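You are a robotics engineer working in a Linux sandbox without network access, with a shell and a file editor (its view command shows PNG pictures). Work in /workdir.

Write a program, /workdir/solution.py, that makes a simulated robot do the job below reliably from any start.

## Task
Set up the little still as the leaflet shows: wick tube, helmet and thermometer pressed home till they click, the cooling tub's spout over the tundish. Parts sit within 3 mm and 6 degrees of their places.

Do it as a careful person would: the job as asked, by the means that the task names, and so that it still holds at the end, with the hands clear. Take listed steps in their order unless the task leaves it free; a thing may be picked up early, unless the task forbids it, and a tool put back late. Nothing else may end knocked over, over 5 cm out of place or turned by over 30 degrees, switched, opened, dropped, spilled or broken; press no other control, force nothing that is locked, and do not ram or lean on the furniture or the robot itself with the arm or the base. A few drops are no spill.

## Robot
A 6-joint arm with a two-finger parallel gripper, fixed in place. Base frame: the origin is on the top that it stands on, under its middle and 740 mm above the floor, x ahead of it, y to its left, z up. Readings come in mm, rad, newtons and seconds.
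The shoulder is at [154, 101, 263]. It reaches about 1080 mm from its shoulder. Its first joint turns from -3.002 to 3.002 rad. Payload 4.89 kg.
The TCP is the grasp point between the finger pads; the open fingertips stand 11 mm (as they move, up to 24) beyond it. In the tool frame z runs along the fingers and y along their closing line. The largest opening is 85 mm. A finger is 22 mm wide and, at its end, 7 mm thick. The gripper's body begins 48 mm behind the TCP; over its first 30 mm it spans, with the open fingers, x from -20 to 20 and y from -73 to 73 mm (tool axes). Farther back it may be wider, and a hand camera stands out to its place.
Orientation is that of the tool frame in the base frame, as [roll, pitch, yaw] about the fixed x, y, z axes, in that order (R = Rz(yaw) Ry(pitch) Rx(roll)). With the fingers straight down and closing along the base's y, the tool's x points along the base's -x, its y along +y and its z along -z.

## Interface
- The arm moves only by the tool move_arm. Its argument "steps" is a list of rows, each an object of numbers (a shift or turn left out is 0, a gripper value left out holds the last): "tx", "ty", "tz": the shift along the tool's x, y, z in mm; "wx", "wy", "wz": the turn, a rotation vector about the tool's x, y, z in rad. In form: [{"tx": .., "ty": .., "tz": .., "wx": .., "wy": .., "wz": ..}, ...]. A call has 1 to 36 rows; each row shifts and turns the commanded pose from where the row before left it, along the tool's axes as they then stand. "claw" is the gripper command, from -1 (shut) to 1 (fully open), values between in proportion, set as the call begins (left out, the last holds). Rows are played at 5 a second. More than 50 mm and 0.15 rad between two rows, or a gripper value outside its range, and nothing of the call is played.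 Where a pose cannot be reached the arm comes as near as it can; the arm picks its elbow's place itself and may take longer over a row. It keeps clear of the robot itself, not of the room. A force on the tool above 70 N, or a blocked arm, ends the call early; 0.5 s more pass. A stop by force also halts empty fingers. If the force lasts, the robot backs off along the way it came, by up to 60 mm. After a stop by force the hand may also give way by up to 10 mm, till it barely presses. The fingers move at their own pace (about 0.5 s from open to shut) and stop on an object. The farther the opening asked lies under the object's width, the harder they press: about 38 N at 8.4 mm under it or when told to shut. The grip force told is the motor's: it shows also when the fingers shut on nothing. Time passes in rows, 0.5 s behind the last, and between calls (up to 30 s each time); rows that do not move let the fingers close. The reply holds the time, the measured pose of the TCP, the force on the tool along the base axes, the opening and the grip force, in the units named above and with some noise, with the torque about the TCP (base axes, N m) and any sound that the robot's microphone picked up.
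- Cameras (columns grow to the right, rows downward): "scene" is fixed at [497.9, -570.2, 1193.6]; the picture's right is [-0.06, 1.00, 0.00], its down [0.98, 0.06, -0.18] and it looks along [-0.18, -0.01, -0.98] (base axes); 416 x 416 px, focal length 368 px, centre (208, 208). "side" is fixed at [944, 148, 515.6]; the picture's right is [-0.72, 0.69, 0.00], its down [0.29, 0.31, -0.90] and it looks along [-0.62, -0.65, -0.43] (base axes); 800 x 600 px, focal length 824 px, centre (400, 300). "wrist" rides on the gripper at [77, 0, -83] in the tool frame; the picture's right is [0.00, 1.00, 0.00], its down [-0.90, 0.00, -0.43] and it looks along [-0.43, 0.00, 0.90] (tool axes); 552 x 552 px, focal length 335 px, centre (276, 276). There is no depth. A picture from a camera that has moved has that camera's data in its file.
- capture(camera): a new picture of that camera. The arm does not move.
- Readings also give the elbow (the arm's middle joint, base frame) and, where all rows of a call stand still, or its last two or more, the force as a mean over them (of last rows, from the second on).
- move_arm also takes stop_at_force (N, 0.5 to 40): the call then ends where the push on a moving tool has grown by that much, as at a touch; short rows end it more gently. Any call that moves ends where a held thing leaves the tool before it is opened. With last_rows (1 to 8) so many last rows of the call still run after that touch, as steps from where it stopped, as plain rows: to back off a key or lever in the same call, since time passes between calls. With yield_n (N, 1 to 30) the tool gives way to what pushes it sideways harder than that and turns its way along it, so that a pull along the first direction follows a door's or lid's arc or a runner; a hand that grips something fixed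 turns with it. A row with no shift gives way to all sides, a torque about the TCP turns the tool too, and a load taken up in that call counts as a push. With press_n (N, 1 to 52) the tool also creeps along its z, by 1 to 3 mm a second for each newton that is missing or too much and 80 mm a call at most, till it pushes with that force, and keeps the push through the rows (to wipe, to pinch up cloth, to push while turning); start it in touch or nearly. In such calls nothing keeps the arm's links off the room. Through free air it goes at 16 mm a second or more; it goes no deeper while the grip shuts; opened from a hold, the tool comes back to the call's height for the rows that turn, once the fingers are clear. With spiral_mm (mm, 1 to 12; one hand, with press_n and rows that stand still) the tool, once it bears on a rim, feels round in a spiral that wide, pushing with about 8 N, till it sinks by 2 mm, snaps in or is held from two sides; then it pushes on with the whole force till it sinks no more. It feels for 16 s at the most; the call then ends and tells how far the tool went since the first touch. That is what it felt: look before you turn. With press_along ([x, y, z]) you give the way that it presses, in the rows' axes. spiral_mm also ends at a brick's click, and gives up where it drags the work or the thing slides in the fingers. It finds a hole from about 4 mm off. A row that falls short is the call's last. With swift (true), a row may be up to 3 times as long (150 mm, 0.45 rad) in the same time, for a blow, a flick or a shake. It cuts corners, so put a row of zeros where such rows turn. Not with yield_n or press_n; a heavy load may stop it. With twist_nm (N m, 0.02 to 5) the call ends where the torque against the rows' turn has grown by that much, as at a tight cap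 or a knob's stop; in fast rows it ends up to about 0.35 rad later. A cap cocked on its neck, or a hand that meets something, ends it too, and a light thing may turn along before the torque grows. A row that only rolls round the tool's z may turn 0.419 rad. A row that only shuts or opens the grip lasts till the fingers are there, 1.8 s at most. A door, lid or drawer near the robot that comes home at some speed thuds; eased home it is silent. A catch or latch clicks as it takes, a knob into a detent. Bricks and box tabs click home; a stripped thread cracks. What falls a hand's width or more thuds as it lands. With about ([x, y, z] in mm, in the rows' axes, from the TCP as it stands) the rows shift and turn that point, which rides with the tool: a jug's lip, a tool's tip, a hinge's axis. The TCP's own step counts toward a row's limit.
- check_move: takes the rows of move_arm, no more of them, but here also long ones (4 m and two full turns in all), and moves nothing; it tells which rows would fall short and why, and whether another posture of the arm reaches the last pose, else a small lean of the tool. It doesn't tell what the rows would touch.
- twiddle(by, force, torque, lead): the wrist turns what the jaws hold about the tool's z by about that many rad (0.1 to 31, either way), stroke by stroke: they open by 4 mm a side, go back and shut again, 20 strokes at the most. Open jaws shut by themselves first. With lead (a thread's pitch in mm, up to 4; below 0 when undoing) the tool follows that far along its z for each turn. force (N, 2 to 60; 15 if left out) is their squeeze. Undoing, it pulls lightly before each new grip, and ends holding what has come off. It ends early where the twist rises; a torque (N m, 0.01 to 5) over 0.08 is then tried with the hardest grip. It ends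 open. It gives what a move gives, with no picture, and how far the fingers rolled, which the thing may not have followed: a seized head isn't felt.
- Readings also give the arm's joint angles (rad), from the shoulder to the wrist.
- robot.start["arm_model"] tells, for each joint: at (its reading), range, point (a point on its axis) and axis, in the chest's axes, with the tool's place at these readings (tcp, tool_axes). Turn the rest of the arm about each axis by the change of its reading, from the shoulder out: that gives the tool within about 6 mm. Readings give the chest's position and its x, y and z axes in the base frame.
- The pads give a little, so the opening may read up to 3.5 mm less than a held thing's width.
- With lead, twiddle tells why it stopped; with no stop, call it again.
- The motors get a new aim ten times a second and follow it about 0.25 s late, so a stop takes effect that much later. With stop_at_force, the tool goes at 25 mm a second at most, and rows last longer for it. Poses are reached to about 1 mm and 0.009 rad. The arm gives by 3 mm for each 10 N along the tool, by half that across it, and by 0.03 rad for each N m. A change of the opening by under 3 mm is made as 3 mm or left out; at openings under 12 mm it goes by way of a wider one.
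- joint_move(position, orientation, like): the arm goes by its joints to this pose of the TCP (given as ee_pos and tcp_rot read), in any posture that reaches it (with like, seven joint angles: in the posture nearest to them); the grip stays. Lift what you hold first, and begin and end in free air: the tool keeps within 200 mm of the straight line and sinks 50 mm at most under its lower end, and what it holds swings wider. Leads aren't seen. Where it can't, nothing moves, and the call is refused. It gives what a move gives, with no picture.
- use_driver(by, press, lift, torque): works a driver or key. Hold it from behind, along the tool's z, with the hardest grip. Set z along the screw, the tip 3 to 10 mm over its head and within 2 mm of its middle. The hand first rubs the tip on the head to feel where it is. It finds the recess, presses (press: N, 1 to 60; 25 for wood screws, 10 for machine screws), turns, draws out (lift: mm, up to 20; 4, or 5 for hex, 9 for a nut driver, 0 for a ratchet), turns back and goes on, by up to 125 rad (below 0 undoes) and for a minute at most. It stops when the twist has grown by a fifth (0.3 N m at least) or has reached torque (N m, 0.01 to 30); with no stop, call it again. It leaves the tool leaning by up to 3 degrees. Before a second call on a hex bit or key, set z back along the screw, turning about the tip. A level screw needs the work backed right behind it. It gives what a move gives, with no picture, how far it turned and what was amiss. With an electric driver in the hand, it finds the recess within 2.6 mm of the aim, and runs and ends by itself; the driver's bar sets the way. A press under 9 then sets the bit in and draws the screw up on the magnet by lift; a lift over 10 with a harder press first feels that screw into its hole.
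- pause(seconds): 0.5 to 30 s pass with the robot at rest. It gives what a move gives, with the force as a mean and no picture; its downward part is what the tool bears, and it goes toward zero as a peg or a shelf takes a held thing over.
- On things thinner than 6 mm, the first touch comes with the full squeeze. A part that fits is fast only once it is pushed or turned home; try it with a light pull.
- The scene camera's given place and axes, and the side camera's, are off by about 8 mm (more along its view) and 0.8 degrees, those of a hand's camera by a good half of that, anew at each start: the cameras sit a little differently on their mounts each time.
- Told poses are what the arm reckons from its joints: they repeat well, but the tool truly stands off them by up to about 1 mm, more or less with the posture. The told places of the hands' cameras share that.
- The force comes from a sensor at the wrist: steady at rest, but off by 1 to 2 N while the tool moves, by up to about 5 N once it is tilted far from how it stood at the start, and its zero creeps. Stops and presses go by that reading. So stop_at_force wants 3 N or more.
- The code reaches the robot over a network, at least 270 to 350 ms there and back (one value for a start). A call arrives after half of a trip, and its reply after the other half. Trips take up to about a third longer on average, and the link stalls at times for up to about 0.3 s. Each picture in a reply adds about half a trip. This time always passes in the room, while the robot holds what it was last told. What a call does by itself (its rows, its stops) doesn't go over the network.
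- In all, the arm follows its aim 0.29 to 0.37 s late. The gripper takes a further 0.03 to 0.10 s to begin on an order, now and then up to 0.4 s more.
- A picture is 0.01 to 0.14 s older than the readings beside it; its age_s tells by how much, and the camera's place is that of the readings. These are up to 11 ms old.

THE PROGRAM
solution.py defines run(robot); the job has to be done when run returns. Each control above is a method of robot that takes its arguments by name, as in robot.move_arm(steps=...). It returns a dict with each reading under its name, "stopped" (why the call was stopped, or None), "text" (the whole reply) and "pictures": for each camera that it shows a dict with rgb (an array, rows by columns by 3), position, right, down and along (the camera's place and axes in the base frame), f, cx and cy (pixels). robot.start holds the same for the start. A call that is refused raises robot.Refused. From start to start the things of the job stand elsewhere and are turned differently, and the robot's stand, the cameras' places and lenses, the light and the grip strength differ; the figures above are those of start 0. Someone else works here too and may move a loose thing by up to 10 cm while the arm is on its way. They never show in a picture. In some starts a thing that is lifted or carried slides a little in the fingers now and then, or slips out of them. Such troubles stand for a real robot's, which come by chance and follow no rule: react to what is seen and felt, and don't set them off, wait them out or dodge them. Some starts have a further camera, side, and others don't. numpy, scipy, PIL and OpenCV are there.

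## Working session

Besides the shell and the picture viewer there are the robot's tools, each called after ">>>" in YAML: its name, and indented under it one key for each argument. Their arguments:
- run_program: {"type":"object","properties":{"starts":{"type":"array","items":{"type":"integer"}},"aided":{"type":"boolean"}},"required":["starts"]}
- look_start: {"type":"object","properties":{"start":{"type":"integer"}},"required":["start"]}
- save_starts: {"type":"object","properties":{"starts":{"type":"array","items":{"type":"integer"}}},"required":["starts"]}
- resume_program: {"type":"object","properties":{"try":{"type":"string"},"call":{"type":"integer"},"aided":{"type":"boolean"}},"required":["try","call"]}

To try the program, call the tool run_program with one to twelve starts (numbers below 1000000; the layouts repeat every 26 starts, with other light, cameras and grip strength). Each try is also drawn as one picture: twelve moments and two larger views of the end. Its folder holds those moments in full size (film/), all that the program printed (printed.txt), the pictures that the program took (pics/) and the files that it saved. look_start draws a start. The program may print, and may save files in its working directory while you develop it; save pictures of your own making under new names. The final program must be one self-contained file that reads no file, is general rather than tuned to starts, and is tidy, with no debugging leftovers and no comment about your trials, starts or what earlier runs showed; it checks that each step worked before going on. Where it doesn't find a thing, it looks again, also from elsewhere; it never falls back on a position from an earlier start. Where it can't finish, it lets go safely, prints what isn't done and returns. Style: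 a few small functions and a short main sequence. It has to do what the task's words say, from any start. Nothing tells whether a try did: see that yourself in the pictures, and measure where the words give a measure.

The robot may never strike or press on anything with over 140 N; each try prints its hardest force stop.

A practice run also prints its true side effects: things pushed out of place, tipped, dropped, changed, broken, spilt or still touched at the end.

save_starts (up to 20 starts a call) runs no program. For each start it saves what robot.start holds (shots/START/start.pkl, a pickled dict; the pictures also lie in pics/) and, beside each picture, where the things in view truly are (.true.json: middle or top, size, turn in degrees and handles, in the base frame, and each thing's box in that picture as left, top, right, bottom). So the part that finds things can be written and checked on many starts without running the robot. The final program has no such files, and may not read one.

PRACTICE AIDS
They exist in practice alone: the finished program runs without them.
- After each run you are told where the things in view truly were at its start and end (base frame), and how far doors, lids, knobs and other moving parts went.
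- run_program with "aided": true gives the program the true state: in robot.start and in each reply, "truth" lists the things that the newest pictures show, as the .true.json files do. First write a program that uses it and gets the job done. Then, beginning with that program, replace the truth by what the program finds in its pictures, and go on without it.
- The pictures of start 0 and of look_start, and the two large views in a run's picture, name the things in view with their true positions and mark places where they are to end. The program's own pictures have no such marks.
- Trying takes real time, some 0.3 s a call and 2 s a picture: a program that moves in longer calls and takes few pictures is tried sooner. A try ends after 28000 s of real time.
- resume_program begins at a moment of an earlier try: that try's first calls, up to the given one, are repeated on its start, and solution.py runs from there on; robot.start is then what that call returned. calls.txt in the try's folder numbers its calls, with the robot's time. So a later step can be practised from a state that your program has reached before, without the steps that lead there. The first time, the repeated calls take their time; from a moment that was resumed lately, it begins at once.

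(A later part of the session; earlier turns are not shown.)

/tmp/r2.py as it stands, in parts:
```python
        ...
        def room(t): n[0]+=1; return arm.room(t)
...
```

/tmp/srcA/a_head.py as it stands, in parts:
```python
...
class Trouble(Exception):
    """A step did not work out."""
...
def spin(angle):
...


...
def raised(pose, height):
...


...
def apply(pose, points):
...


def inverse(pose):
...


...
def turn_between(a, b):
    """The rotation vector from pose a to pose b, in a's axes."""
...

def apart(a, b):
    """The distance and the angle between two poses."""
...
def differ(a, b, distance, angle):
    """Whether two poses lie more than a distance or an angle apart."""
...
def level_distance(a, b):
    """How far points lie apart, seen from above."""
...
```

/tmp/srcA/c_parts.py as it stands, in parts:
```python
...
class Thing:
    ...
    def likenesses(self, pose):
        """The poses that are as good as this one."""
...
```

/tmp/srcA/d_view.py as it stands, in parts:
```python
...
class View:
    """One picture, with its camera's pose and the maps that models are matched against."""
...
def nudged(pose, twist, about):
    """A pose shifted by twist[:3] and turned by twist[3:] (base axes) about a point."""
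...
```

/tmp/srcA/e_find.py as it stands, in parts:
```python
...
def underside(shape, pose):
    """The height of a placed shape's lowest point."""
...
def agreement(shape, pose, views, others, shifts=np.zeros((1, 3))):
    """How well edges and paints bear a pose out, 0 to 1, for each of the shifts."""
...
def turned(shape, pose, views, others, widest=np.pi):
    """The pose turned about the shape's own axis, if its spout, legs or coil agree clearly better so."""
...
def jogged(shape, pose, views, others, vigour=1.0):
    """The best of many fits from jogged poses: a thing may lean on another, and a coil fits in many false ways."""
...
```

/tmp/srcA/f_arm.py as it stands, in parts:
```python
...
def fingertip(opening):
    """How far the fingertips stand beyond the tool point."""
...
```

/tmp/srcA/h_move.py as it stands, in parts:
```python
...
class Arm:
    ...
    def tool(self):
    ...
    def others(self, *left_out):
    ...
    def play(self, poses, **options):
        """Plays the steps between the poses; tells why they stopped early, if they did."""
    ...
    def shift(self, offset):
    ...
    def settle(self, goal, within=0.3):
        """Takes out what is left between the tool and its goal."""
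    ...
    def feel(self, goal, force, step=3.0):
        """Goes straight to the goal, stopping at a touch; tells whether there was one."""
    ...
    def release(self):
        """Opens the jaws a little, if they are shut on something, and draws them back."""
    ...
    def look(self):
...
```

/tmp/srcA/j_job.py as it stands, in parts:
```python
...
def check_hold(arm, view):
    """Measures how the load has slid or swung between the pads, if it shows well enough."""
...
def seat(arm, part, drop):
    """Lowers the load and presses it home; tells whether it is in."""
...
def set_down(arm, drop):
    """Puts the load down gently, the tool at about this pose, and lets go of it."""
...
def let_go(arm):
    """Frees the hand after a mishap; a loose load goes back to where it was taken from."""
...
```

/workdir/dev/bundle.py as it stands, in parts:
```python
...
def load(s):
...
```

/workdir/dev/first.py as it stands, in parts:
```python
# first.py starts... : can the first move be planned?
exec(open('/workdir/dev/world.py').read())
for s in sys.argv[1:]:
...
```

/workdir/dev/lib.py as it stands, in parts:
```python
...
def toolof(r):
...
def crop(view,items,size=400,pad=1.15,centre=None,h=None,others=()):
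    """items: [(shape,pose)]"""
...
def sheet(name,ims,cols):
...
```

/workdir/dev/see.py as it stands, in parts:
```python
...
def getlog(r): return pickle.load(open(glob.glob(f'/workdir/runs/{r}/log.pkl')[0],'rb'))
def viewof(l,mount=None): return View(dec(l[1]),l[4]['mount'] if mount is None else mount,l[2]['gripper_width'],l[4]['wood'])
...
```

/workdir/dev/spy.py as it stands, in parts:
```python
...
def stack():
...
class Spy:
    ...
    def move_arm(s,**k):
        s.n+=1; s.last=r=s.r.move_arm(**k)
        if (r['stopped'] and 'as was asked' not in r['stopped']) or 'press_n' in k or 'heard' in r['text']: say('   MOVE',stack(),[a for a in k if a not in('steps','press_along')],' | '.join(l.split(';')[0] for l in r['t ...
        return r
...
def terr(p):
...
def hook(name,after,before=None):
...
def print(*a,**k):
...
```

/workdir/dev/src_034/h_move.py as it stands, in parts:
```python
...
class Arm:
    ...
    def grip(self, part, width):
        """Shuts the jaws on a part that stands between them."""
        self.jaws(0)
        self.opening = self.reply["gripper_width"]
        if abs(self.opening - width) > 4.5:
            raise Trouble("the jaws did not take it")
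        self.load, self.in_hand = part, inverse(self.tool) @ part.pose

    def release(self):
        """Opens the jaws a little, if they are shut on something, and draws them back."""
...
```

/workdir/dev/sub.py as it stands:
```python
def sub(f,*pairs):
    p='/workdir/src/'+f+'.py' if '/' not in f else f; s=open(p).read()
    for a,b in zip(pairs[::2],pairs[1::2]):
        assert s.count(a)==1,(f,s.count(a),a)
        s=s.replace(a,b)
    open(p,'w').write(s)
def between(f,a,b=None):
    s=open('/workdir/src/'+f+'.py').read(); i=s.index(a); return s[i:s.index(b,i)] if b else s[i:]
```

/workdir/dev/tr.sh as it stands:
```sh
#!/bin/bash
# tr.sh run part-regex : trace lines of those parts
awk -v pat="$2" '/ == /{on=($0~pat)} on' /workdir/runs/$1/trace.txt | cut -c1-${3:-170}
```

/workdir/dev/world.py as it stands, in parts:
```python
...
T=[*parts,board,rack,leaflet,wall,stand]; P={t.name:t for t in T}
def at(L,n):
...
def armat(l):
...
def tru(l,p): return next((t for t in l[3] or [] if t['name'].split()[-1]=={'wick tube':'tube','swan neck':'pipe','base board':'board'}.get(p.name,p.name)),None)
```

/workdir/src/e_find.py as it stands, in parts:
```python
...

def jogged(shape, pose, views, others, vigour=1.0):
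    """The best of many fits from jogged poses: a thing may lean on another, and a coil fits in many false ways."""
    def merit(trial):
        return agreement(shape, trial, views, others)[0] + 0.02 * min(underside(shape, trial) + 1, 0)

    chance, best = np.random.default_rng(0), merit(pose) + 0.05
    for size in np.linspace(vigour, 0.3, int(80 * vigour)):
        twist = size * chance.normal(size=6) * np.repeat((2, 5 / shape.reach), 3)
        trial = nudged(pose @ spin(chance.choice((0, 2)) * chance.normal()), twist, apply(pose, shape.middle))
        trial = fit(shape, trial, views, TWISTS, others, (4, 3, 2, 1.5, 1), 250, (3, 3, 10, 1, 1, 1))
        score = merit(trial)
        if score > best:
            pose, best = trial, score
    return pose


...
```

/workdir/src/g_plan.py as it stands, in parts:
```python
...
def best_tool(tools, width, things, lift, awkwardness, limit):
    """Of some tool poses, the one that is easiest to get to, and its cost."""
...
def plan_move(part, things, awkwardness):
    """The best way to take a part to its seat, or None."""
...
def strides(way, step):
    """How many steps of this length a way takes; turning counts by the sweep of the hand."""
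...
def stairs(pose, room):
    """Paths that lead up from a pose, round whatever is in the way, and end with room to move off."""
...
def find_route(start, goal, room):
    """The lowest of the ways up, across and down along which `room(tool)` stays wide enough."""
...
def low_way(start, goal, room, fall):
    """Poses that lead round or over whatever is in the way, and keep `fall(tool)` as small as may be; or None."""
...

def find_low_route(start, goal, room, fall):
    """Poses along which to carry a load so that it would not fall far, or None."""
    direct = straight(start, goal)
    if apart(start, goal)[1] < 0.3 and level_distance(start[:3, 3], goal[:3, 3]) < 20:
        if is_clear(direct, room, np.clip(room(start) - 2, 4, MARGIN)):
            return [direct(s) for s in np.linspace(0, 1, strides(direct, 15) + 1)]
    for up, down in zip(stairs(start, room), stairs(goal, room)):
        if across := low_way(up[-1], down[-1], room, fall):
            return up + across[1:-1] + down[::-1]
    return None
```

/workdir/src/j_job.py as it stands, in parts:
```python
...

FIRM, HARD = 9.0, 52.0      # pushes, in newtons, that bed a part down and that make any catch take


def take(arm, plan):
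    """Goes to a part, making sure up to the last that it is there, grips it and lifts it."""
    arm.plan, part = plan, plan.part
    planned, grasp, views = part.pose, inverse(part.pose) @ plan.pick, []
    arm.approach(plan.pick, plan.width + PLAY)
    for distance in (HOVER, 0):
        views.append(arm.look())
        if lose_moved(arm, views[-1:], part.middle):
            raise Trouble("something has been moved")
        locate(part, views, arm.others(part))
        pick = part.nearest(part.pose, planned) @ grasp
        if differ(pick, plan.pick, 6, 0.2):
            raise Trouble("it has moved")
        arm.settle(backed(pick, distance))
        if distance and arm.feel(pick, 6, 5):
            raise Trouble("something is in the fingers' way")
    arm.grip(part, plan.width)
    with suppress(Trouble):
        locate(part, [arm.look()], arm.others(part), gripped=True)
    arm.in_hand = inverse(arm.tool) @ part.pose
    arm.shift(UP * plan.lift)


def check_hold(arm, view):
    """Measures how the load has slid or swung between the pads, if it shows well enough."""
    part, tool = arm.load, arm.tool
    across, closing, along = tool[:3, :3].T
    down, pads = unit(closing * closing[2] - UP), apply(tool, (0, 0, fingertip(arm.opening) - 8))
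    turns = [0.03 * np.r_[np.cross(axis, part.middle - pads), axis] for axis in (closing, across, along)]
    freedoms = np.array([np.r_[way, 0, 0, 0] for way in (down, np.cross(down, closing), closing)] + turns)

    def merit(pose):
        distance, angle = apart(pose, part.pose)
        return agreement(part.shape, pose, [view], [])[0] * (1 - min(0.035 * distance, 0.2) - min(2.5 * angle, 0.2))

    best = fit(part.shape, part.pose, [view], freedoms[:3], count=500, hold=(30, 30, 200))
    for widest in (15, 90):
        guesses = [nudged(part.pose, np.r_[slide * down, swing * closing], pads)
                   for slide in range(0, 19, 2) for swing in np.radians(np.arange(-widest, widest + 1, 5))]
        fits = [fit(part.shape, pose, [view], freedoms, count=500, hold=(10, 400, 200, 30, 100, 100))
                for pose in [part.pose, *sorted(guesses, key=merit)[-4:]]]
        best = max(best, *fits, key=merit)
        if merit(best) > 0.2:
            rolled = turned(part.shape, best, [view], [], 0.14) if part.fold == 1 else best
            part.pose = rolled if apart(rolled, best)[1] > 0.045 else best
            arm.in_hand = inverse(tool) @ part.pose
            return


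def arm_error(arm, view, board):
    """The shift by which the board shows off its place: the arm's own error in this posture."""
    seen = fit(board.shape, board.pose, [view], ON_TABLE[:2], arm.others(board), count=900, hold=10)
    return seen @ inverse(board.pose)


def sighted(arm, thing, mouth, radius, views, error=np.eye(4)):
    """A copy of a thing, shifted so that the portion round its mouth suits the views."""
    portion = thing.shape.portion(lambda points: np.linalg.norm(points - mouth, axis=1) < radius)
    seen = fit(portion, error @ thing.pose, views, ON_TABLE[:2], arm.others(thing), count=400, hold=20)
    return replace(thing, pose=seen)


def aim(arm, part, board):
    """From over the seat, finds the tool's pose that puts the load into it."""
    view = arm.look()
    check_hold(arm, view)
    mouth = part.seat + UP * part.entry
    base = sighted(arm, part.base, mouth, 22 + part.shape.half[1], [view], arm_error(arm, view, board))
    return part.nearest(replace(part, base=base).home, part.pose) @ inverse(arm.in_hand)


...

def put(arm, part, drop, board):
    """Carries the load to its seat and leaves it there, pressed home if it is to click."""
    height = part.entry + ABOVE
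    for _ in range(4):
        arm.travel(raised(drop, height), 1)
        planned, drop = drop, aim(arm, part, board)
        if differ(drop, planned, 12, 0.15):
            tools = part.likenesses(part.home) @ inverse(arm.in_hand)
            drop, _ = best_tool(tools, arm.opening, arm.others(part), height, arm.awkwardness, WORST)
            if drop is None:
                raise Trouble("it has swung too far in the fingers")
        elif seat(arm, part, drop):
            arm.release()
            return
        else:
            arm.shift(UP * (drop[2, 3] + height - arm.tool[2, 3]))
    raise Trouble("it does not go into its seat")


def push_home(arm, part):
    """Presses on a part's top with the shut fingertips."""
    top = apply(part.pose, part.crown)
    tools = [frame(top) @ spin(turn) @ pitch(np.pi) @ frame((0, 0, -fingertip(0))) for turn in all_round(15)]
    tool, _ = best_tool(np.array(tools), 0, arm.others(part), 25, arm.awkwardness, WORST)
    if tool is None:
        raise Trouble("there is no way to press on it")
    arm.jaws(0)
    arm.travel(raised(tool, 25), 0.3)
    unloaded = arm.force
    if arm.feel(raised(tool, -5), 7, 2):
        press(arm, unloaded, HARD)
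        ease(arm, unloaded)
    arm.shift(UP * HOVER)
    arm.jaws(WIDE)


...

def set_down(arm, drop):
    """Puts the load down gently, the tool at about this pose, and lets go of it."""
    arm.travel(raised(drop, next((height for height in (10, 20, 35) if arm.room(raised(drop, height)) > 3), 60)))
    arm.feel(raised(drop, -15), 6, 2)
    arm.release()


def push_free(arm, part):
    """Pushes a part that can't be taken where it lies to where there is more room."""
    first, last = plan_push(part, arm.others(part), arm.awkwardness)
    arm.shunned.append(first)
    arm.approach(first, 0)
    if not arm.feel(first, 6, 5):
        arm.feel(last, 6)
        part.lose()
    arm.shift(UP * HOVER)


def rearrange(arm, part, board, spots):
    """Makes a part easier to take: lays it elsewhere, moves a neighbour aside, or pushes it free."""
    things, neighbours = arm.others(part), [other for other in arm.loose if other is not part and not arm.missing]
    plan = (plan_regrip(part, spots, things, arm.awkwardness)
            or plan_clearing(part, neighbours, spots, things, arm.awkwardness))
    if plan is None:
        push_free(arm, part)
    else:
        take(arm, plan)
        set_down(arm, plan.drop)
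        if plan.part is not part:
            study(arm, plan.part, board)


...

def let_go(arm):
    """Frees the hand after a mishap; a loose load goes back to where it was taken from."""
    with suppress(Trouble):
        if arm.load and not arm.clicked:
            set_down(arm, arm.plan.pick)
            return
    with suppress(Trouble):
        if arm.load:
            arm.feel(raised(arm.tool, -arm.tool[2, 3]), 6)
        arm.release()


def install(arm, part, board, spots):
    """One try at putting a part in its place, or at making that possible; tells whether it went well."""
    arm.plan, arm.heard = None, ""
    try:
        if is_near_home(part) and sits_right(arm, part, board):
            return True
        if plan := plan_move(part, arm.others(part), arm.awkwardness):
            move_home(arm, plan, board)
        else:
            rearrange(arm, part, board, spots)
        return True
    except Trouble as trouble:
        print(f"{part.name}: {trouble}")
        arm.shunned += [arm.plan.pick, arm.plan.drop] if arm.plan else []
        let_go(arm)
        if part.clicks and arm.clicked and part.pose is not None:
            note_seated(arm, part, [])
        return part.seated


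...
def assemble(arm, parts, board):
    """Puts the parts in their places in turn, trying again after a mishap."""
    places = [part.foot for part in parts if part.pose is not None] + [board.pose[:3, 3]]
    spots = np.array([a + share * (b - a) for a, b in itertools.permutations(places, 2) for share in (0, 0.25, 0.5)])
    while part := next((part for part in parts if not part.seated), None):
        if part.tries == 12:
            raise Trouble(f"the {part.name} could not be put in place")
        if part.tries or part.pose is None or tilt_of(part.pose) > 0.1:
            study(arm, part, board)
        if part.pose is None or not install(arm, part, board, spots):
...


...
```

View /workdir/view/see.png

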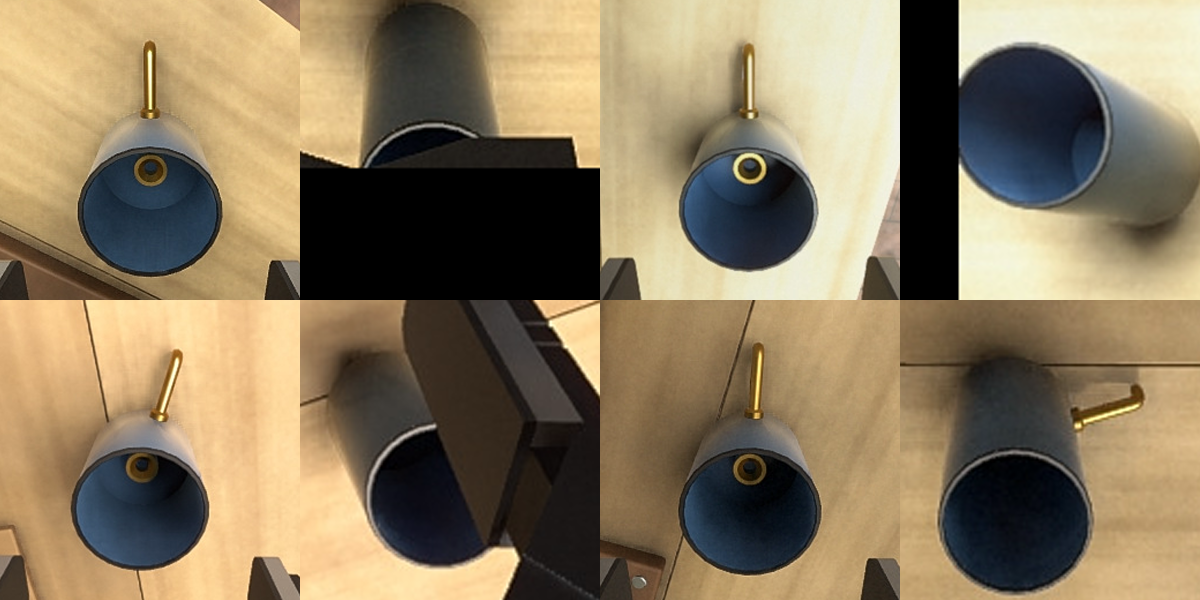

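```bash
cd /workdir && export OMP_NUM_THREADS=1 OPENBLAS_NUM_THREADS=1 && sed -i 's/        goal=toolof(nxt\[2\]) if nxt else .*/        if not nxt: continue\n        goal=toolof(nxt[2])/' /tmp/r2.py && python /tmp/r2.py 034_start163 034_start179 | cut -c1-150 | tail -13; cat /tmp/idtA.txt
```

```text
034_start163 thermometer 1.6s [571] 60 len 886 max [25.8  2.1] mid 14 14 24 24 24 24 24 24 24 24 24 24 24 54 84 114 144 174 204 234 264
034_start179 burner      0.4s [148] 25 len 285 max [16.5  1.1] mid 13 14 20 20 20 20 20 40 40 39
034_start179 wick tube   0.7s [240] 19 len 261 max [17.6  3. ] mid 14 14 33 33 32 32 61 65
034_start179 trivet      0.4s [164] 39 len 476 max [25.3  3.7] mid 16 14 21 19 17 16 16 16 17 18 19 30 31 51
034_start179 boiler      1.1s [362] 22 len 325 max [22.5  1.8] mid 16 14 20 20 40 70 100 110 104
034_start179 sieve       1.1s [417] 27 len 377 max [22.6  1.5] mid 13 14 14 15 35 65 95 125 155 176
034_start179 helmet      1.1s [395] 41 len 544 max [23.1  1.2] mid 14 14 20 20 20 19 19 29 29 59 89 119 149 179 189
034_start179 flask       0.2s [83] 12 len 161 max [17.4  2.5] mid 16 14 23 22 41
034_start179 tundish     0.4s [146] 32 len 411 max [19.4  4.6] mid 13 25 25 16 16 17 17 18 29 40 70 84
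034_start179 tub         2.1s [658] 94 len 600 max [19.   4.7] mid 15 14 20 20 20 19 19 19 19 19 19 19 19 18 18 18 18 18 18 18 18 17 17 17 17 17 17 27
034_start179 worm        0.7s [243] 31 len 398 max [23.   2.4] mid 14 14 20 20 20 19 49 79 109 139 169 179
034_start179 swan neck   1.9s [659] 45 len 621 max [22.9  0.1] mid 15 43 23 23 24 14 14 14 14 34 55 85 115 145 175 205
034_start179 thermometer 1.7s [748] 57 len 544 max [17.9  4.6] mid 14 14 23 23 23 23 14 15 17 17 27 38 68 99 129 160 181 213 244 275
034_start159 42s worm MISSING t30 hunch [0, 1]
034_start160 63s worm [ 0.7 -1.3  0.5] t90/90 | thermometer [ 0.8 -1.4  0. ] t48/48
```

View /workdir/view/see.png

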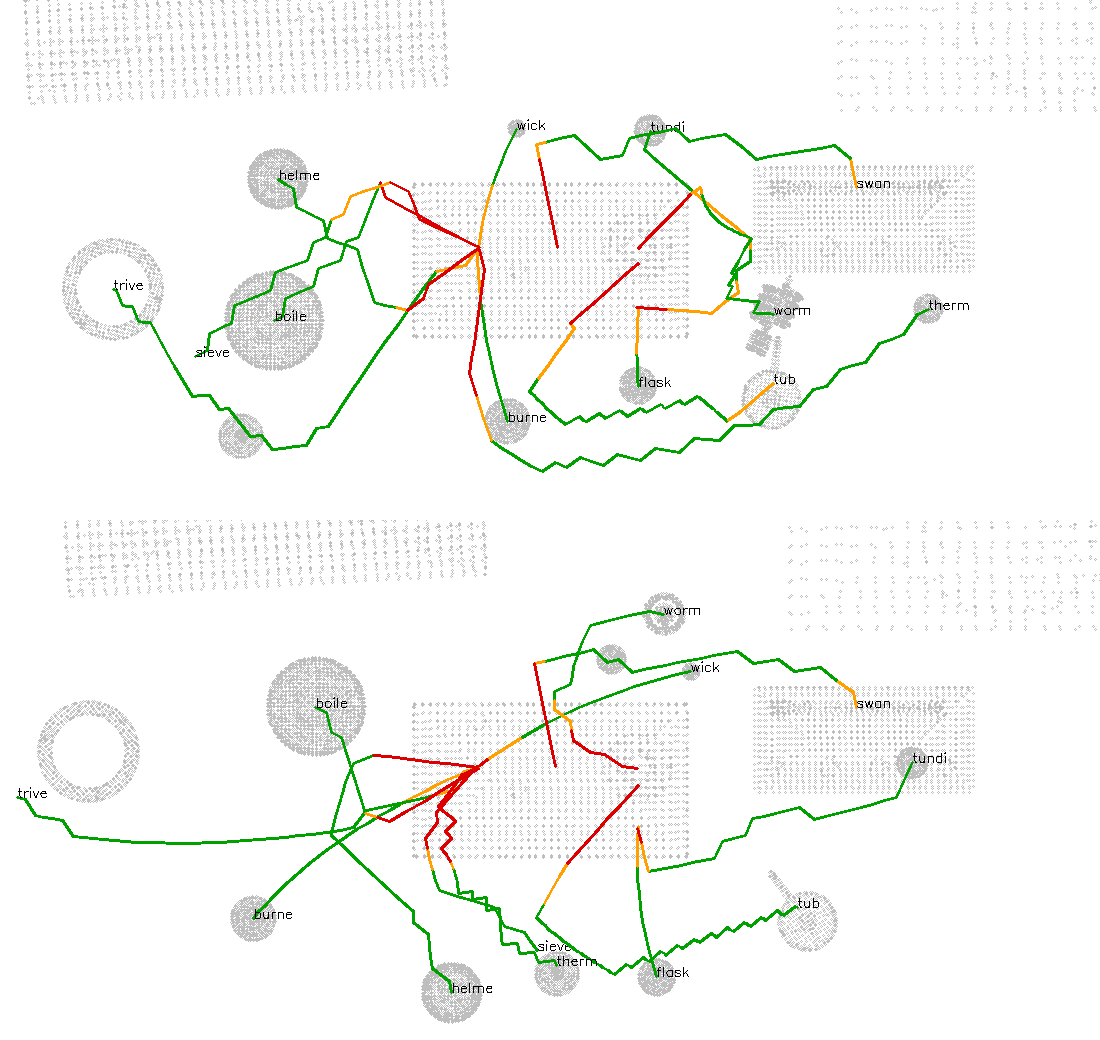

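```bash
cd /workdir && export OMP_NUM_THREADS=1 OPENBLAS_NUM_THREADS=1 && cat > /tmp/v2.py <<'EOF'
exec(open('/workdir/dev/world.py').read())
def jog2(shape, pose, views, others, vigour, seed, twirl, spans):
    def merit(trial):
        return agreement(shape, trial, views, others)[0] + 0.02 * min(underside(shape, trial) + 1, 0)
    chance, best = np.random.default_rng(seed), merit(pose) + 0.05
    for size in np.linspace(vigour, 0.3, int(80 * vigour)):
        twist = size * chance.normal(size=6) * np.repeat((2, 5 / shape.reach), 3)
        trial = nudged(pose @ spin(chance.choice((0, twirl)) * chance.normal()), twist, apply(pose, shape.middle))
        trial = fit(shape, trial, views, TWISTS, others, spans, 250, (3, 3, 10, 1, 1, 1))
        score = merit(trial)
        if score > best:
            pose, best = trial, score
    return pose
L=getlog('034_start178'); ims=[]
for vig,tw,sp in ((1.5,0.1,(4,3,2,1.5,1)),(1.5,0.1,(6,4,3,2,1.5,1)),(2,0.1,(4,3,2,1.5,1)),(1,0.1,(4,3,2,1.5,1))):
  out=[]
  for n in (216,226,236,246):
    l=at(L,n); v=viewof(l); p=P['trivet']
    for seed in range(3):
        q=jog2(p.shape,p.pose,[v],[],vig,seed,tw,sp)
        out.append(f"{agreement(p.shape,q,[v],[])[0]:.2f}/{np.linalg.norm(apply(q,p.shape.middle)-tru(l,p)['centre']):.0f}/{np.degrees(turn_between(p.pose,q))[2]:.0f}")
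  print(vig,tw,sp,' '.join(out),flush=True)
EOF
python /tmp/v2.py;  cat /tmp/idtA.txt
```

```text
1.5 0.1 (4, 3, 2, 1.5, 1) 0.44/1/-4 0.44/1/-4 0.44/1/-4 0.45/1/-5 0.44/1/-5 0.33/4/-4 0.46/1/-5 0.46/1/-5 0.32/5/-4 0.33/4/-5 0.46/1/-5 0.33/3/-4
1.5 0.1 (6, 4, 3, 2, 1.5, 1) 0.34/4/-9 0.45/1/-4 0.30/6/-8 0.33/8/0 0.44/1/-5 0.35/4/-4 0.26/7/-7 0.25/10/-11 0.24/15/-3 0.46/0/-5 0.45/1/-5 0.22/9/-10
2 0.1 (4, 3, 2, 1.5, 1) 0.44/1/-5 0.43/1/-4 0.45/1/-4 0.22/11/-1 0.35/4/-11 0.25/7/-5 0.34/5/-5 0.46/1/-5 0.46/1/-5 0.45/1/-6 0.46/0/-5 0.24/8/-3
1 0.1 (4, 3, 2, 1.5, 1) 0.44/1/-4 0.45/1/-4 0.24/3/9 0.30/6/-5 0.32/4/-4 0.44/2/-5 0.34/5/-5 0.34/5/-5 0.27/6/-5 0.27/4/-5 0.32/3/-4 0.45/1/-5
034_start159 42s worm MISSING t30 hunch [0, 1]
034_start160 63s worm [ 0.7 -1.3  0.5] t90/90 | thermometer [ 0.8 -1.4  0. ] t48/48
034_start163 24s worm [-0.4  1.3  0.5] t90/90
034_start164 70s tundish [-0.6 -0.3 -0.2] t61/60 | worm MISSING t90 hunch [0, 3] | thermometer MISSING t47 hunch [1, 2]
034_start166 44s wick tube MISSING t90 hunch [3, 4] | worm MISSING t0 hunch [0, 1]
```

```bash
cd /workdir && export OMP_NUM_THREADS=1 OPENBLAS_NUM_THREADS=1 && python - <<'EOF'
exec(open('dev/sub.py').read())
sub('e_find','def jogged(shape, pose, views, others, vigour=1.0):','def jogged(shape, pose, views, others, vigour=1.0, twirl=2.0):',
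 'chance.choice((0, 2))','chance.choice((0, twirl))')
sub('g_plan',between('g_plan','def find_low_route'),'''def find_low_route(start, goal, room, fall):
    """Poses along which to carry a load, so low that it would not fall far; or None."""
    if apart(start, goal)[1] > 0.3 or level_distance(start[:3, 3], goal[:3, 3]) > 20:
        ups, downs = stairs(start, room), stairs(goal, room)
        if ups and downs and (across := low_way(ups[0][-1], downs[0][-1], room, fall)):
            return ups[0] + across[1:-1] + downs[0][::-1]
    route = find_route(start, goal, room)
    return route and [way(s) for way in route for s in np.linspace(0, 1, strides(way, 15) + 1)]


''')
sub('h_move','''        self.load, self.in_hand = part, inverse(self.tool) @ part.pose

''','''        self.hold(part, part.pose)

    def hold(self, part, pose):
        """Notes how a part sits in the hand."""
        self.load, self.in_hand, part.pose = part, inverse(self.tool) @ pose, pose

''')
sub('j_job','''FIRM, HARD = 9.0, 52.0      # pushes, in newtons, that bed a part down and that make any catch take
''','''FIRM, HARD = 9.0, 52.0      # pushes, in newtons, that bed a part down and that make any catch take
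BRINK = 170.0               # farther in front of the board's middle than this, the table's edge is near
LEG = 14                    # a load is looked at after so many steps
''','''    arm.in_hand = inverse(arm.tool) @ part.pose
    arm.shift(UP * plan.lift)
''','''    arm.hold(part, part.pose)
    arm.shift(UP * plan.lift)
''','''def check_hold(arm, view):
    """Measures how the load has slid or swung between the pads, if it shows well enough."""
''','''def held_pose(arm, view):
    """The load's pose, which may have slid or swung between the pads; the old one if it doesn't show well enough."""
''',between('j_job',"        if merit(best) > 0.2:\n            rolled","def arm_error"),'''        if merit(best) > 0.2:
            rolled = turned(part.shape, best, [view], [], 0.14) if part.fold == 1 else best
            return rolled if apart(rolled, best)[1] > 0.045 else best
    best = jogged(part.shape, part.pose, [view], [], 1.5, 0.1)
    return best if merit(best) > 0.24 else part.pose


def carry(arm, goal, board):
    """Takes the load to a tool pose, low and feeling its way; tells whether it still sits in the hand as it did."""
    def fall(tool):
        pose = tool @ arm.in_hand
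        return underside(arm.load.shape, pose) + max(-BRINK - (inverse(board.pose) @ pose)[1, 3], 0)

    poses = find_low_route(arm.tool, goal, arm.room, fall)
    if poses is None:
        raise Trouble("there is no free way to carry it")
    for leg in (poses[first:first + LEG + 1] for first in range(0, len(poses) - 1, LEG)):
        touched = arm.play(leg, stop_at_force=10)
        if differ(seen := held_pose(arm, arm.look()), arm.load.pose, 6, 0.12):
            arm.hold(arm.load, seen)
            return False
        if touched or differ(arm.tool, leg[-1], 15, 0.1):
            raise Trouble("it does not get through")
    arm.settle(goal, 1)
    return True


''','''    check_hold(arm, view)
''','''    arm.hold(part, held_pose(arm, view))
''',between('j_job','def put(','def push_home'),'''def hover(arm, part, drop, board):
    """Carries the load over its seat, turning the hand anew if it swings; gives the tool's pose that puts it in."""
    height = part.entry + ABOVE
    for _ in range(5):
        if carry(arm, raised(drop, height), board) and not differ(aimed := aim(arm, part, board), drop, 12, 0.15):
            return aimed
        tools = part.likenesses(part.home) @ inverse(arm.in_hand)
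        drop, _ = best_tool(tools, arm.opening, arm.others(part), height, arm.awkwardness, WORST)
        if drop is None:
            break
    raise Trouble("it has swung too far in the fingers")


def put(arm, part, drop, board):
    """Carries the load to its seat and leaves it there, pressed home if it is to click."""
    for _ in range(3):
        drop = hover(arm, part, drop, board)
        if seat(arm, part, drop):
            arm.release()
            return
        arm.shift(UP * (drop[2, 3] + part.entry + ABOVE - arm.tool[2, 3]))
    raise Trouble("it does not go into its seat")


''',between('j_job','def set_down','def push_free'),'''def set_down(arm, drop, board):
    """Puts the load down gently, the tool at about this pose, and lets go of it."""
    for _ in range(3):
        height = next((height for height in (10, 20, 35) if arm.room(raised(drop, height)) > 3), 60)
        if carry(arm, raised(drop, height), board):
            break
    arm.feel(raised(arm.tool, -height - 15), 6, 2)
    arm.release()


''','set_down(arm, plan.drop)','set_down(arm, plan.drop, board)','def let_go(arm):','def let_go(arm, board):',
'set_down(arm, arm.plan.pick)','set_down(arm, arm.plan.pick, board)','        let_go(arm)\n','        let_go(arm, board)\n')
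EOF
grep -n "check_hold" src/* dev/spy.py dev/*.py | cut -c1-150
```

```text
dev/spy.py:71:hook('check_hold',lambda r,b,arm,v:f"{agreement(arm.load.shape,arm.load.pose,[v],[])[0]:.2f} d {(arm.in_hand-b)[:3,3]} {np.degrees(b[:3,
dev/ch.py:1:# ch.py runs... : check_hold on the logged carry views, against the truth
dev/ch.py:8:            b=p.pose; t=tru(l,p); check_hold(arm,viewof(l)); d,a=apart(b,p.pose)
dev/spy.py:71:hook('check_hold',lambda r,b,arm,v:f"{agreement(arm.load.shape,arm.load.pose,[v],[])[0]:.2f} d {(arm.in_hand-b)[:3,3]} {np.degrees(b[:3,
```

```bash
cd /workdir && export OMP_NUM_THREADS=1 OPENBLAS_NUM_THREADS=1 && python - <<'EOF'
exec(open('dev/sub.py').read())
sub('j_job','arm.feel(raised(arm.tool, -height - 15), 6, 2)','arm.feel(raised(arm.tool, -arm.tool[2, 3]), 6, 2)',
'''        if plan := plan_move(part, arm.others(part), arm.awkwardness):
''','''        if part.tries % 5 < 4 and (plan := plan_move(part, arm.others(part), arm.awkwardness)):
''','''    """One try at putting a part in its place, or at making that possible; tells whether it went well."""
''','''    """One try at putting a part in place, or at making that easier if tries keep failing; tells if it went well."""
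''','part.tries == 12','part.tries == 14')
s=open('dev/spy.py').read(); i=s.index("hook('check_hold'"); j=s.index('\n',i)
s=s[:i]+'''def _hp(r,b,arm,v):
    p=arm.load; d,a=apart(r,p.pose); tr='carry' in stack()
    if tr and d<2.5 and a<0.05: return None
    return f"{'(transit) '*tr}{agreement(p.shape,p.pose,[v],[])[0]:.2f}->{agreement(p.shape,r,[v],[])[0]:.2f} d {d:.1f} a {np.degrees(a):.1f} {terr(replace(p,pose=r))}"
hook('held_pose',_hp)
hook('carry',lambda r,b,arm,*a:f"{r} calls {S.n-b[0]} {S.last['time']-b[1]:.0f}s",lambda *a:(S.n,S.last['time']))'''+s[j:]
s=s.replace("if (r['stopped'] and 'as was asked' not in r['stopped'])","if (r['stopped'] and ('as was asked' not in r['stopped'] or 'carry' in stack()))")
open('dev/spy.py','w').write(s)
s=open('dev/ch.py').read().replace("check_hold(arm,viewof(l))","p.pose=held_pose(arm,viewof(l))"); open('dev/ch.py','w').write(s)
EOF
python dev/lint.py <(cat src/*.py) 2>&1 | grep -v "unused local"; cat /tmp/smoke.py; cat /tmp/idtA.txt; (time python dev/ch.py 034_start178 034_start163 034_start170 034_start179 034_start180 031_start153 031_start148 031_start155) 2>&1 | cut -c1-400
```

```text
undefined set()
unused set()
unused attrs set() set()
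lines >120: 0 max 120
long functions [('planner', 29), ('low_way', 25), ('held_pose', 24)]
exec(open('/workdir/dev/world.py').read())
L=getlog(sys.argv[1])
print([ (len(p.grips), round(float(sum(g[0].sum() for g in p.grips)),3)) for p in parts])
l=next(l for l in L if 'take' in l[0]); at(L,l[4]['n']); arm=armat(l)
for p in (parts[0],):
    pl=plan_move(p,arm.others(p),arm.awkwardness); print(p.name,round(pl.cost,3),pl.pick[:3,3])
places=[p.middle*(1,1,0) for p in parts]+[board.pose[:3,3]]
spots=np.array([a+s*(b-a) for a,b in itertools.permutations(places,2) for s in (0,.25,.5)])
pl=plan_regrip(parts[0],spots,arm.others(parts[0]),arm.awkwardness); print(round(pl.cost,3),pl.drop[:3,3])
print(plan_clearing(parts[0],parts[1:],spots,arm.others(parts[0]),arm.awkwardness))
print(plan_push(parts[1],arm.others(parts[1]),arm.awkwardness)[0][:3,3])
V=[viewof(l) for l in L if 'survey' in l[0] or 'circle' in l[0]]
for v in V: v.mount=arm.mount
goal=[]; arm.travel=lambda g,w:goal.append(g); arm.look=lambda:V[0]
arm.look_at(parts[3].middle,200,V[:2]); print(goal[0][:3].round(2))
rack.pose=None
for p in parts: p.pose=None
find_rack(arm,rack,parts[10],board,V); print(rack.pose[:3,3])
identify(arm.missing,V,board.pose,TABLE,arm.others(),0.5,4); print([p.name for p in arm.missing], parts[1].middle)
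parts[-1].pose=None
print([p.name for p in in_dispute(arm,V)])
034_start159 42s worm MISSING t30 hunch [0, 1]
034_start160 63s worm [ 0.7 -1.3  0.5] t90/90 | thermometer [ 0.8 -1.4  0. ] t48/48
034_start163 24s worm [-0.4  1.3  0.5] t90/90
034_start164 70s tundish [-0.6 -0.3 -0.2] t61/60 | worm MISSING t90 hunch [0, 3] | thermometer MISSING t47 hunch [1, 2]
034_start166 44s wick tube MISSING t90 hunch [3, 4] | worm MISSING t0 hunch [0, 1]
034_start170 39s worm MISSING t90 hunch [0, 1]
034_start178 trive d2.9 a5 e[-0.7  0.  -0.1] t1/1 | trive d4.5 a5 e[-1.1 -0.7  0.3] t2/1 | trive d3.9 a6 e[-0.1 -0.3  0.7] t2/2 | trive d1.7 a7 e[-1.8  0.1  3.6] t5/1 | trive d0.7 a0 e[-0.3 -0.4 -2.3] t0/0
034_start163 
034_start170 
034_start179 helme d2.6 a0 e[ 1.1  0.3 -0.5] t0/0 | worm d6.2 a0 e[ 1.3 -0.2  0.8] t0/0 | therm d1.9 a1 e[1.4 0.  3. ] t1/0
034_start180 trive d0.0 a0 e[ 8.3  0.9 10.5] t0/13 | worm d0.3 a0 e[-1.4 -1.7 -0.9] t1/6
031_start153 trive d1.4 a0 e[-0.4  0.2  0.6] t0/0 | therm d2.4 a0 e[-0.3 -0.5  2.3] t0/1
031_start148 trive d2.2 a0 e[-0.6 -0.3 -2. ] t1/1 | boile d5.8 a0 e[ 0.8 -0.7 -0.5] t0/0 | flask d0.1 a0 e[ 0.3 -0.6  2.5] t0/2 | flask d0.2 a0 e[ 0.3 -0.4  3.1] t0/1 | tundi d1.6 a0 e[1.1 0.7 0.8] t0/0
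031_start155 trive d2.4 a0 e[-1.4  0.7 -2.7] t1/0 | worm d0.1 a0 e[ 0.7 -0.3 -3.7] t0/1

real	0m47.071s
user	0m46.320s
sys	0m0.240s
```

```bash
cd /workdir && export OMP_NUM_THREADS=1 OPENBLAS_NUM_THREADS=1 && dev/tr.sh 034_start180 trivet 210 | head -24; cat > /tmp/v6.py <<'EOF'
exec(open('/workdir/dev/world.py').read())
L=getlog('034_start180'); ims=[]
l=next(l for l in L if 'aim' in l[0] and l[4]['load']=='trivet'); at(L,l[4]['n']); arm=armat(l); p=P['trivet']; v=viewof(l); tool=arm.tool
pads=apply(tool,(0,0,fingertip(13)-8)); closing=tool[:3,1]; rng=np.random.default_rng(0); res=[]
for k in range(600):
    g=nudged(p.pose,np.r_[rng.normal(size=3)*2,rng.normal(size=3)*0.03+closing*rng.choice((-1,1))*0.227],pads)
    q=fit(p.shape,g,[v],TWISTS,(),(6,4,3,2,1.5,1),300,3)
    res.append((agreement(p.shape,q,[v],[])[0],k,q))
res.sort(key=lambda r:-r[0])
for s,k,q in res[:4]:
    print(k,round(s,2),apply(q,p.shape.middle)-tru(l,p)['centre'],'tool axes',np.degrees(tool[:3,:3].T@p.pose[:3,:3]@turn_between(p.pose,q)),'pad shift',tool[:3,:3].T@(apply(q@inverse(p.pose),pads)-pads))
sheet('see',[crop(v,[(p.shape,q)],552,centre=(276,276),h=276) for q in (p.pose,res[0][2])],2)
EOF
python /tmp/v6.py
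```

```text
#120 == trivet 318.2 try 0 err [ 0.1 -1.   0. ] tilt 0.0/0 yaw 0.2
#120   plan_move cost 2.6 w 14.5 lift 14 lean 15/15 at [ 258.8 -942.6   79.8]
#125   locate 0.56 moved [-0.  0.  0.] err [ 0.1 -1.   0. ] tilt 0.0/0 yaw 0.5
#131   locate 0.53 moved [0.2 0.1 0. ] err [ 0.3 -0.9  0. ] tilt 0.0/0 yaw 0.6
#137   locate 0.53 moved [ 0.5 -0.8  0. ] err [-0.2 -0.8  0. ] tilt 0.0/0 yaw 0.3
#138   take width 13.1 F [-0.5 -0.7 -0.9]
#143   check_hold 0.10 d [0. 0. 0.] [0. 0. 0.] err [ 8.3  0.9 10.5] tilt 0.3/13
#143   sighted base board [-0.   0.2] + [-0.  0.]
#149    MOVE trivet:lower<seat<put<move_home ['press_n'] wrist_force: [-9.4, 0.5, 9.6] | gripper_width: 14.1
#150    MOVE trivet:lower<seat<put<move_home ['press_n', 'spiral_mm'] wrist_force: [-1.8, 0.2, -1.9] | gripper_width: 13.7 | the tool went since the first touch: [-8.8, -0.4, -8.3] | stopped in row 8: it sank a
#150   lower True [-10.6  -0.4   2.4] F [-0.5  0.3  0.1]
#152   press clicked False sank [-0.1 -0.2 -0.1] calls 2 F [ 0.4  3.8 11.8]
#155   seat True [-10.8  -0.2   2.2] F [-1.7 -1.7  4.7]
#160   misfit trivet 3.69 score 0.55 crown [-11.   -0.6  -0.2] err [-0.1 -0.7 -0.2] tilt 0.4/0 yaw 0.4
#160 PRINT trivet: it does not sit right
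#161   let_go 
#167   find_nearby trivet err [-0.1 -0.7 -0.2] tilt 0.4/0 yaw 0.4
#167   recheck 
#173   jogged 0.58 -> 0.58 tilt 0 -> 0 at [ 279.  -630.9   50.8]
#173   study trivet err [-0.  -0.9 -0.2] tilt 0.4/0 yaw 0.8
#173 == trivet 434.4 try 1 err [-0.  -0.9 -0.2] tilt 0.4/0 yaw 0.8
#177   misfit trivet 3.69 score 0.56 crown [-11.1  -0.7  -0.1] err [-0.  -0.7 -0.1] tilt 0.5/0 yaw 0.5
#177   plan_move cost 1.3 w 14.5 lift 29 lean 1/0 at [ 309.2 -661.    96.2]
#181   locate 0.44 moved [0.1 0.2 0. ] err [ 0.1 -0.5 -0.1] tilt 0.5/0 yaw 0.3
55 0.29 [ 4.8 -2.2  5.7] tool axes [  2.5 -10.2   1.9] pad shift [0.9 0.1 3.4]
501 0.28 [ 2.6 -2.9  7.1] tool axes [  4.4 -12.   -1.2] pad shift [-1.6 -0.9  0.5]
396 0.27 [ 2.6 -1.5  7.9] tool axes [  4.8 -10.3   0.2] pad shift [ 0.1 -1.2 -0.5]
491 0.27 [ 3.2 -3.1  6.3] tool axes [  2.9 -10.2  -0.2] pad shift [-1.9 -1.   2. ]
```

View /workdir/view/see.png

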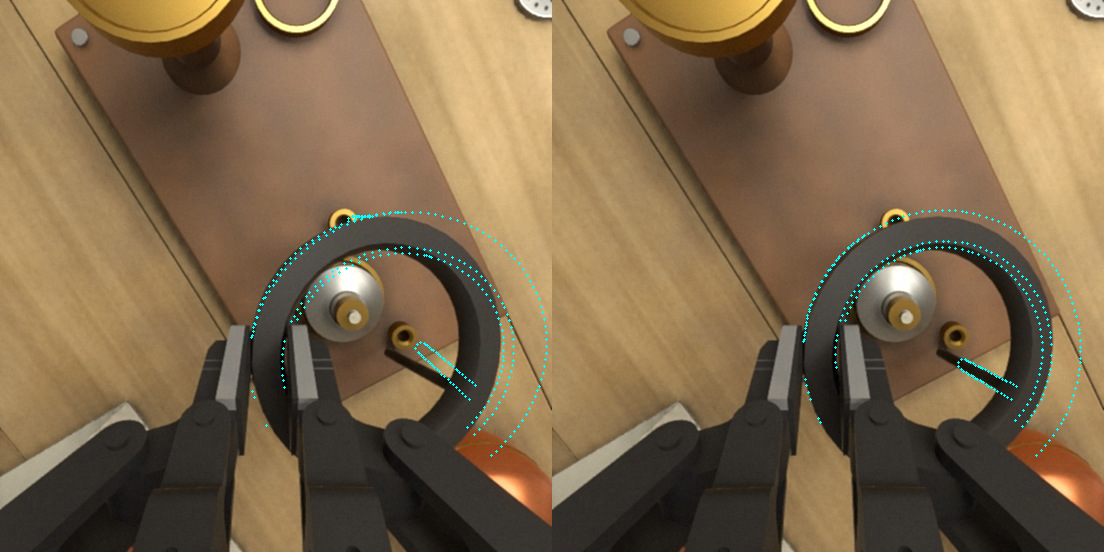

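```bash
cd /workdir && export OMP_NUM_THREADS=1 OPENBLAS_NUM_THREADS=1 && python - <<'EOF'
exec(open('dev/sub.py').read())
sub('j_job','''    for widest in (15, 90):
        guesses = [nudged(part.pose, np.r_[slide * down, swing * closing], pads)
                   for slide in range(0, 19, 2) for swing in np.radians(np.arange(-widest, widest + 1, 5))]
''','''    for widest in (0.27, 1.6):
        swings = np.linspace(-widest, widest, 1 + 2 * round(widest / min(0.09, 2.5 / part.shape.reach)))
        guesses = [nudged(part.pose, np.r_[slide * down, swing * axis], pads)
                   for slide in range(0, 19, 2) for swing in swings for axis in (closing, np.cross(down, closing))]
''')
EOF
ls runs/03[567]_start178/pics; cat runs/037_start178/pics/*wrist.json | head -30; (time python dev/ch.py 034_start178 034_start163 034_start170 034_start179 034_start180 031_start153 031_start148 031_start155) 2>&1 | cut -c1-400
```

```text
runs/035_start178/pics:
165_scene.json
165_scene.png
166_wrist.json
166_wrist.png

runs/036_start178/pics:
160_scene.json
160_scene.png
161_wrist.json
161_wrist.png

runs/037_start178/pics:
161_scene.json
161_scene.png
162_wrist.json
162_wrist.png
{"position": [244.2, -503.4, 296.2], "right": [0.5007, 0.8656, -0.0018], "down": [0.7818, -0.4513, 0.4302], "along": [0.3715, -0.2167, -0.9027], "f": 334.9, "cx": 276.0, "cy": 276.0, "age_s": 0.019}034_start178 trive d2.9 a5 e[-0.7  0.  -0.1] t1/1 | trive d4.5 a5 e[-1.1 -0.7  0.3] t2/1 | trive d3.9 a6 e[-0.1 -0.3  0.7] t2/2 | trive d1.7 a7 e[-1.8  0.1  3.6] t5/1 | trive d3.2 a2 e[-0.  -1.5 -1. ] t2/0
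034_start163 
034_start170 worm d4.4 a3 e[ 0.2  0.2 -0.2] t3/2
034_start179 helme d2.6 a0 e[ 1.1  0.3 -0.5] t0/0 | worm d6.2 a0 e[ 1.3 -0.2  0.8] t0/0 | therm d1.9 a1 e[1.4 0.  3. ] t1/0
034_start180 trive d0.0 a0 e[ 8.3  0.9 10.5] t0/13 | worm d0.3 a0 e[-1.4 -1.7 -0.9] t1/6
031_start153 trive d1.4 a0 e[-0.4  0.2  0.6] t0/0 | therm d2.4 a0 e[-0.3 -0.5  2.3] t0/1
031_start148 trive d2.2 a0 e[-0.6 -0.3 -2. ] t1/1 | boile d5.8 a0 e[ 0.8 -0.7 -0.5] t0/0 | flask d0.1 a0 e[ 0.3 -0.6  2.5] t0/2 | flask d0.2 a0 e[ 0.3 -0.4  3.1] t0/1 | tundi d1.6 a0 e[1.1 0.7 0.8] t0/0
031_start155 trive d2.4 a0 e[-1.4  0.7 -2.7] t1/0 | worm d0.1 a0 e[ 0.7 -0.3 -3.7] t0/1

real	1m3.282s
user	1m2.654s
sys	0m0.327s
```

```bash
cd /workdir && export OMP_NUM_THREADS=1 OPENBLAS_NUM_THREADS=1 && cat > /tmp/v6.py <<'EOF'
exec(open('/workdir/dev/world.py').read())
def dense(p,v,tool,centre,tilt):
  pads=apply(tool,(0,0,fingertip(13)-8)); rng=np.random.default_rng(0); res=[]
  for k in range(300):
    a=rng.uniform(0,6.28)
    g=nudged(p.pose,np.r_[centre-p.middle+rng.normal(size=3)*.5,np.radians(tilt)*np.cos(a),np.radians(tilt)*np.sin(a),rng.normal()*.02],p.middle)
    q=fit(p.shape,g,[v],TWISTS,(),(6,4,3,2,1.5,1),300,3)
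    res.append((agreement(p.shape,q,[v],[])[0],k,q))
  res.sort(key=lambda r:-r[0])
  for s,k,q in res[:3]:
    print(k,round(s,2),apply(q,p.shape.middle)-centre,'tool axes',np.degrees(tool[:3,:3].T@p.pose[:3,:3]@turn_between(p.pose,q)),'pad shift',tool[:3,:3].T@(apply(q@inverse(p.pose),pads)-pads), 'down',-10*tool[2,:3])
  return res[0][2]
L=getlog('034_start180'); ims=[]
l=next(l for l in L if 'aim' in l[0] and l[4]['load']=='trivet'); at(L,l[4]['n']); arm=armat(l); p=P['trivet']; v=viewof(l)
q=dense(p,v,arm.tool,np.array(tru(l,p)['centre']),13); ims.append(crop(v,[(p.shape,q)],552,centre=(276,276),h=276))
C=[(v,arm.tool,p.pose,np.array(tru(l,p)['centre']),13)]
L=getlog('034_start178'); l=at(L,129); arm=armat(l); ih=inverse(arm.tool)@p.pose
for run,f,ee,rot,c in (('037','162',[311.8,-543.6,213.3],[-3.14,0,2.616],(303,-560,142)),('036','161',[255.5,-865.8,114.2],[-3.138,-0.002,3.133],(255,-885,43))):
  pic=json.load(open(f'runs/{run}_start178/pics/{f}_wrist.json')); pic['rgb']=cv2.imread(f'runs/{run}_start178/pics/{f}_wrist.png')[...,::-1].copy()
  v=View(pic,arm.mount,13.4,arm.wood); tool=toolof(dict(ee_pos=ee,tcp_rot=rot)); p.pose=tool@ih
  q=dense(p,v,tool,np.array(c,float),35); ims.append(crop(v,[(p.shape,q)],552,centre=(276,276),h=276)); C.append((v,tool,p.pose,np.array(c,float),35))
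pickle.dump(C,open('/tmp/droop.pkl','wb'))
sheet('see',ims,3)
EOF
python /tmp/v6.py; cat /tmp/idtA.txt | tail -6
```

```text
52 0.46 [ 0.5 -0.  -0.6] tool axes [ 9.9 -6.   2.9] pad shift [-2.  -0.4  3.5] down [-2.6 -0.   9.7]
25 0.45 [ 0.1  0.1 -0. ] tool axes [10.4 -6.1  2.7] pad shift [-2.1 -0.5  2.6] down [-2.6 -0.   9.7]
212 0.44 [ 0.4 -0.4 -0.7] tool axes [10.1 -6.8  2.2] pad shift [-2.5 -0.3  3.4] down [-2.6 -0.   9.7]
291 0.47 [ 0.   0.5 -1.4] tool axes [-34.8  -0.4  -0.2] pad shift [ 0.1 -0.5  7.7] down [ 0.  0. 10.]
1 0.46 [-0.   0.6 -1.2] tool axes [-34.8  -0.4  -0.1] pad shift [ 0.1 -0.5  7.5] down [ 0.  0. 10.]
281 0.46 [-0.   0.5 -1.3] tool axes [-34.8  -0.3  -0. ] pad shift [-0.  -0.6  7.6] down [ 0.  0. 10.]
275 0.47 [ 0.6  1.1 -0.7] tool axes [-34.6  -0.5  -0. ] pad shift [ 0.1 -0.2  7.1] down [-0.  0. 10.]
181 0.47 [ 0.5  1.1 -0.7] tool axes [-34.6  -0.5   0.1] pad shift [ 0.1 -0.2  7. ] down [-0.  0. 10.]
157 0.45 [ 0.5  0.9 -1. ] tool axes [-34.7  -1.3  -0. ] pad shift [ 0.7 -0.4  7.3] down [-0.  0. 10.]
034_start166 44s wick tube MISSING t90 hunch [3, 4] | worm MISSING t0 hunch [0, 1]
034_start170 39s worm MISSING t90 hunch [0, 1]
034_start178 42s worm [0.8 0.2 0.6] t90/90
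034_start179 71s thermometer [0.9 1.  0. ] t180/180
034_start180 49s worm MISSING t90 hunch [0, 1]
031_start143 57s worm MISSING t0 hunch [0, 1]
```

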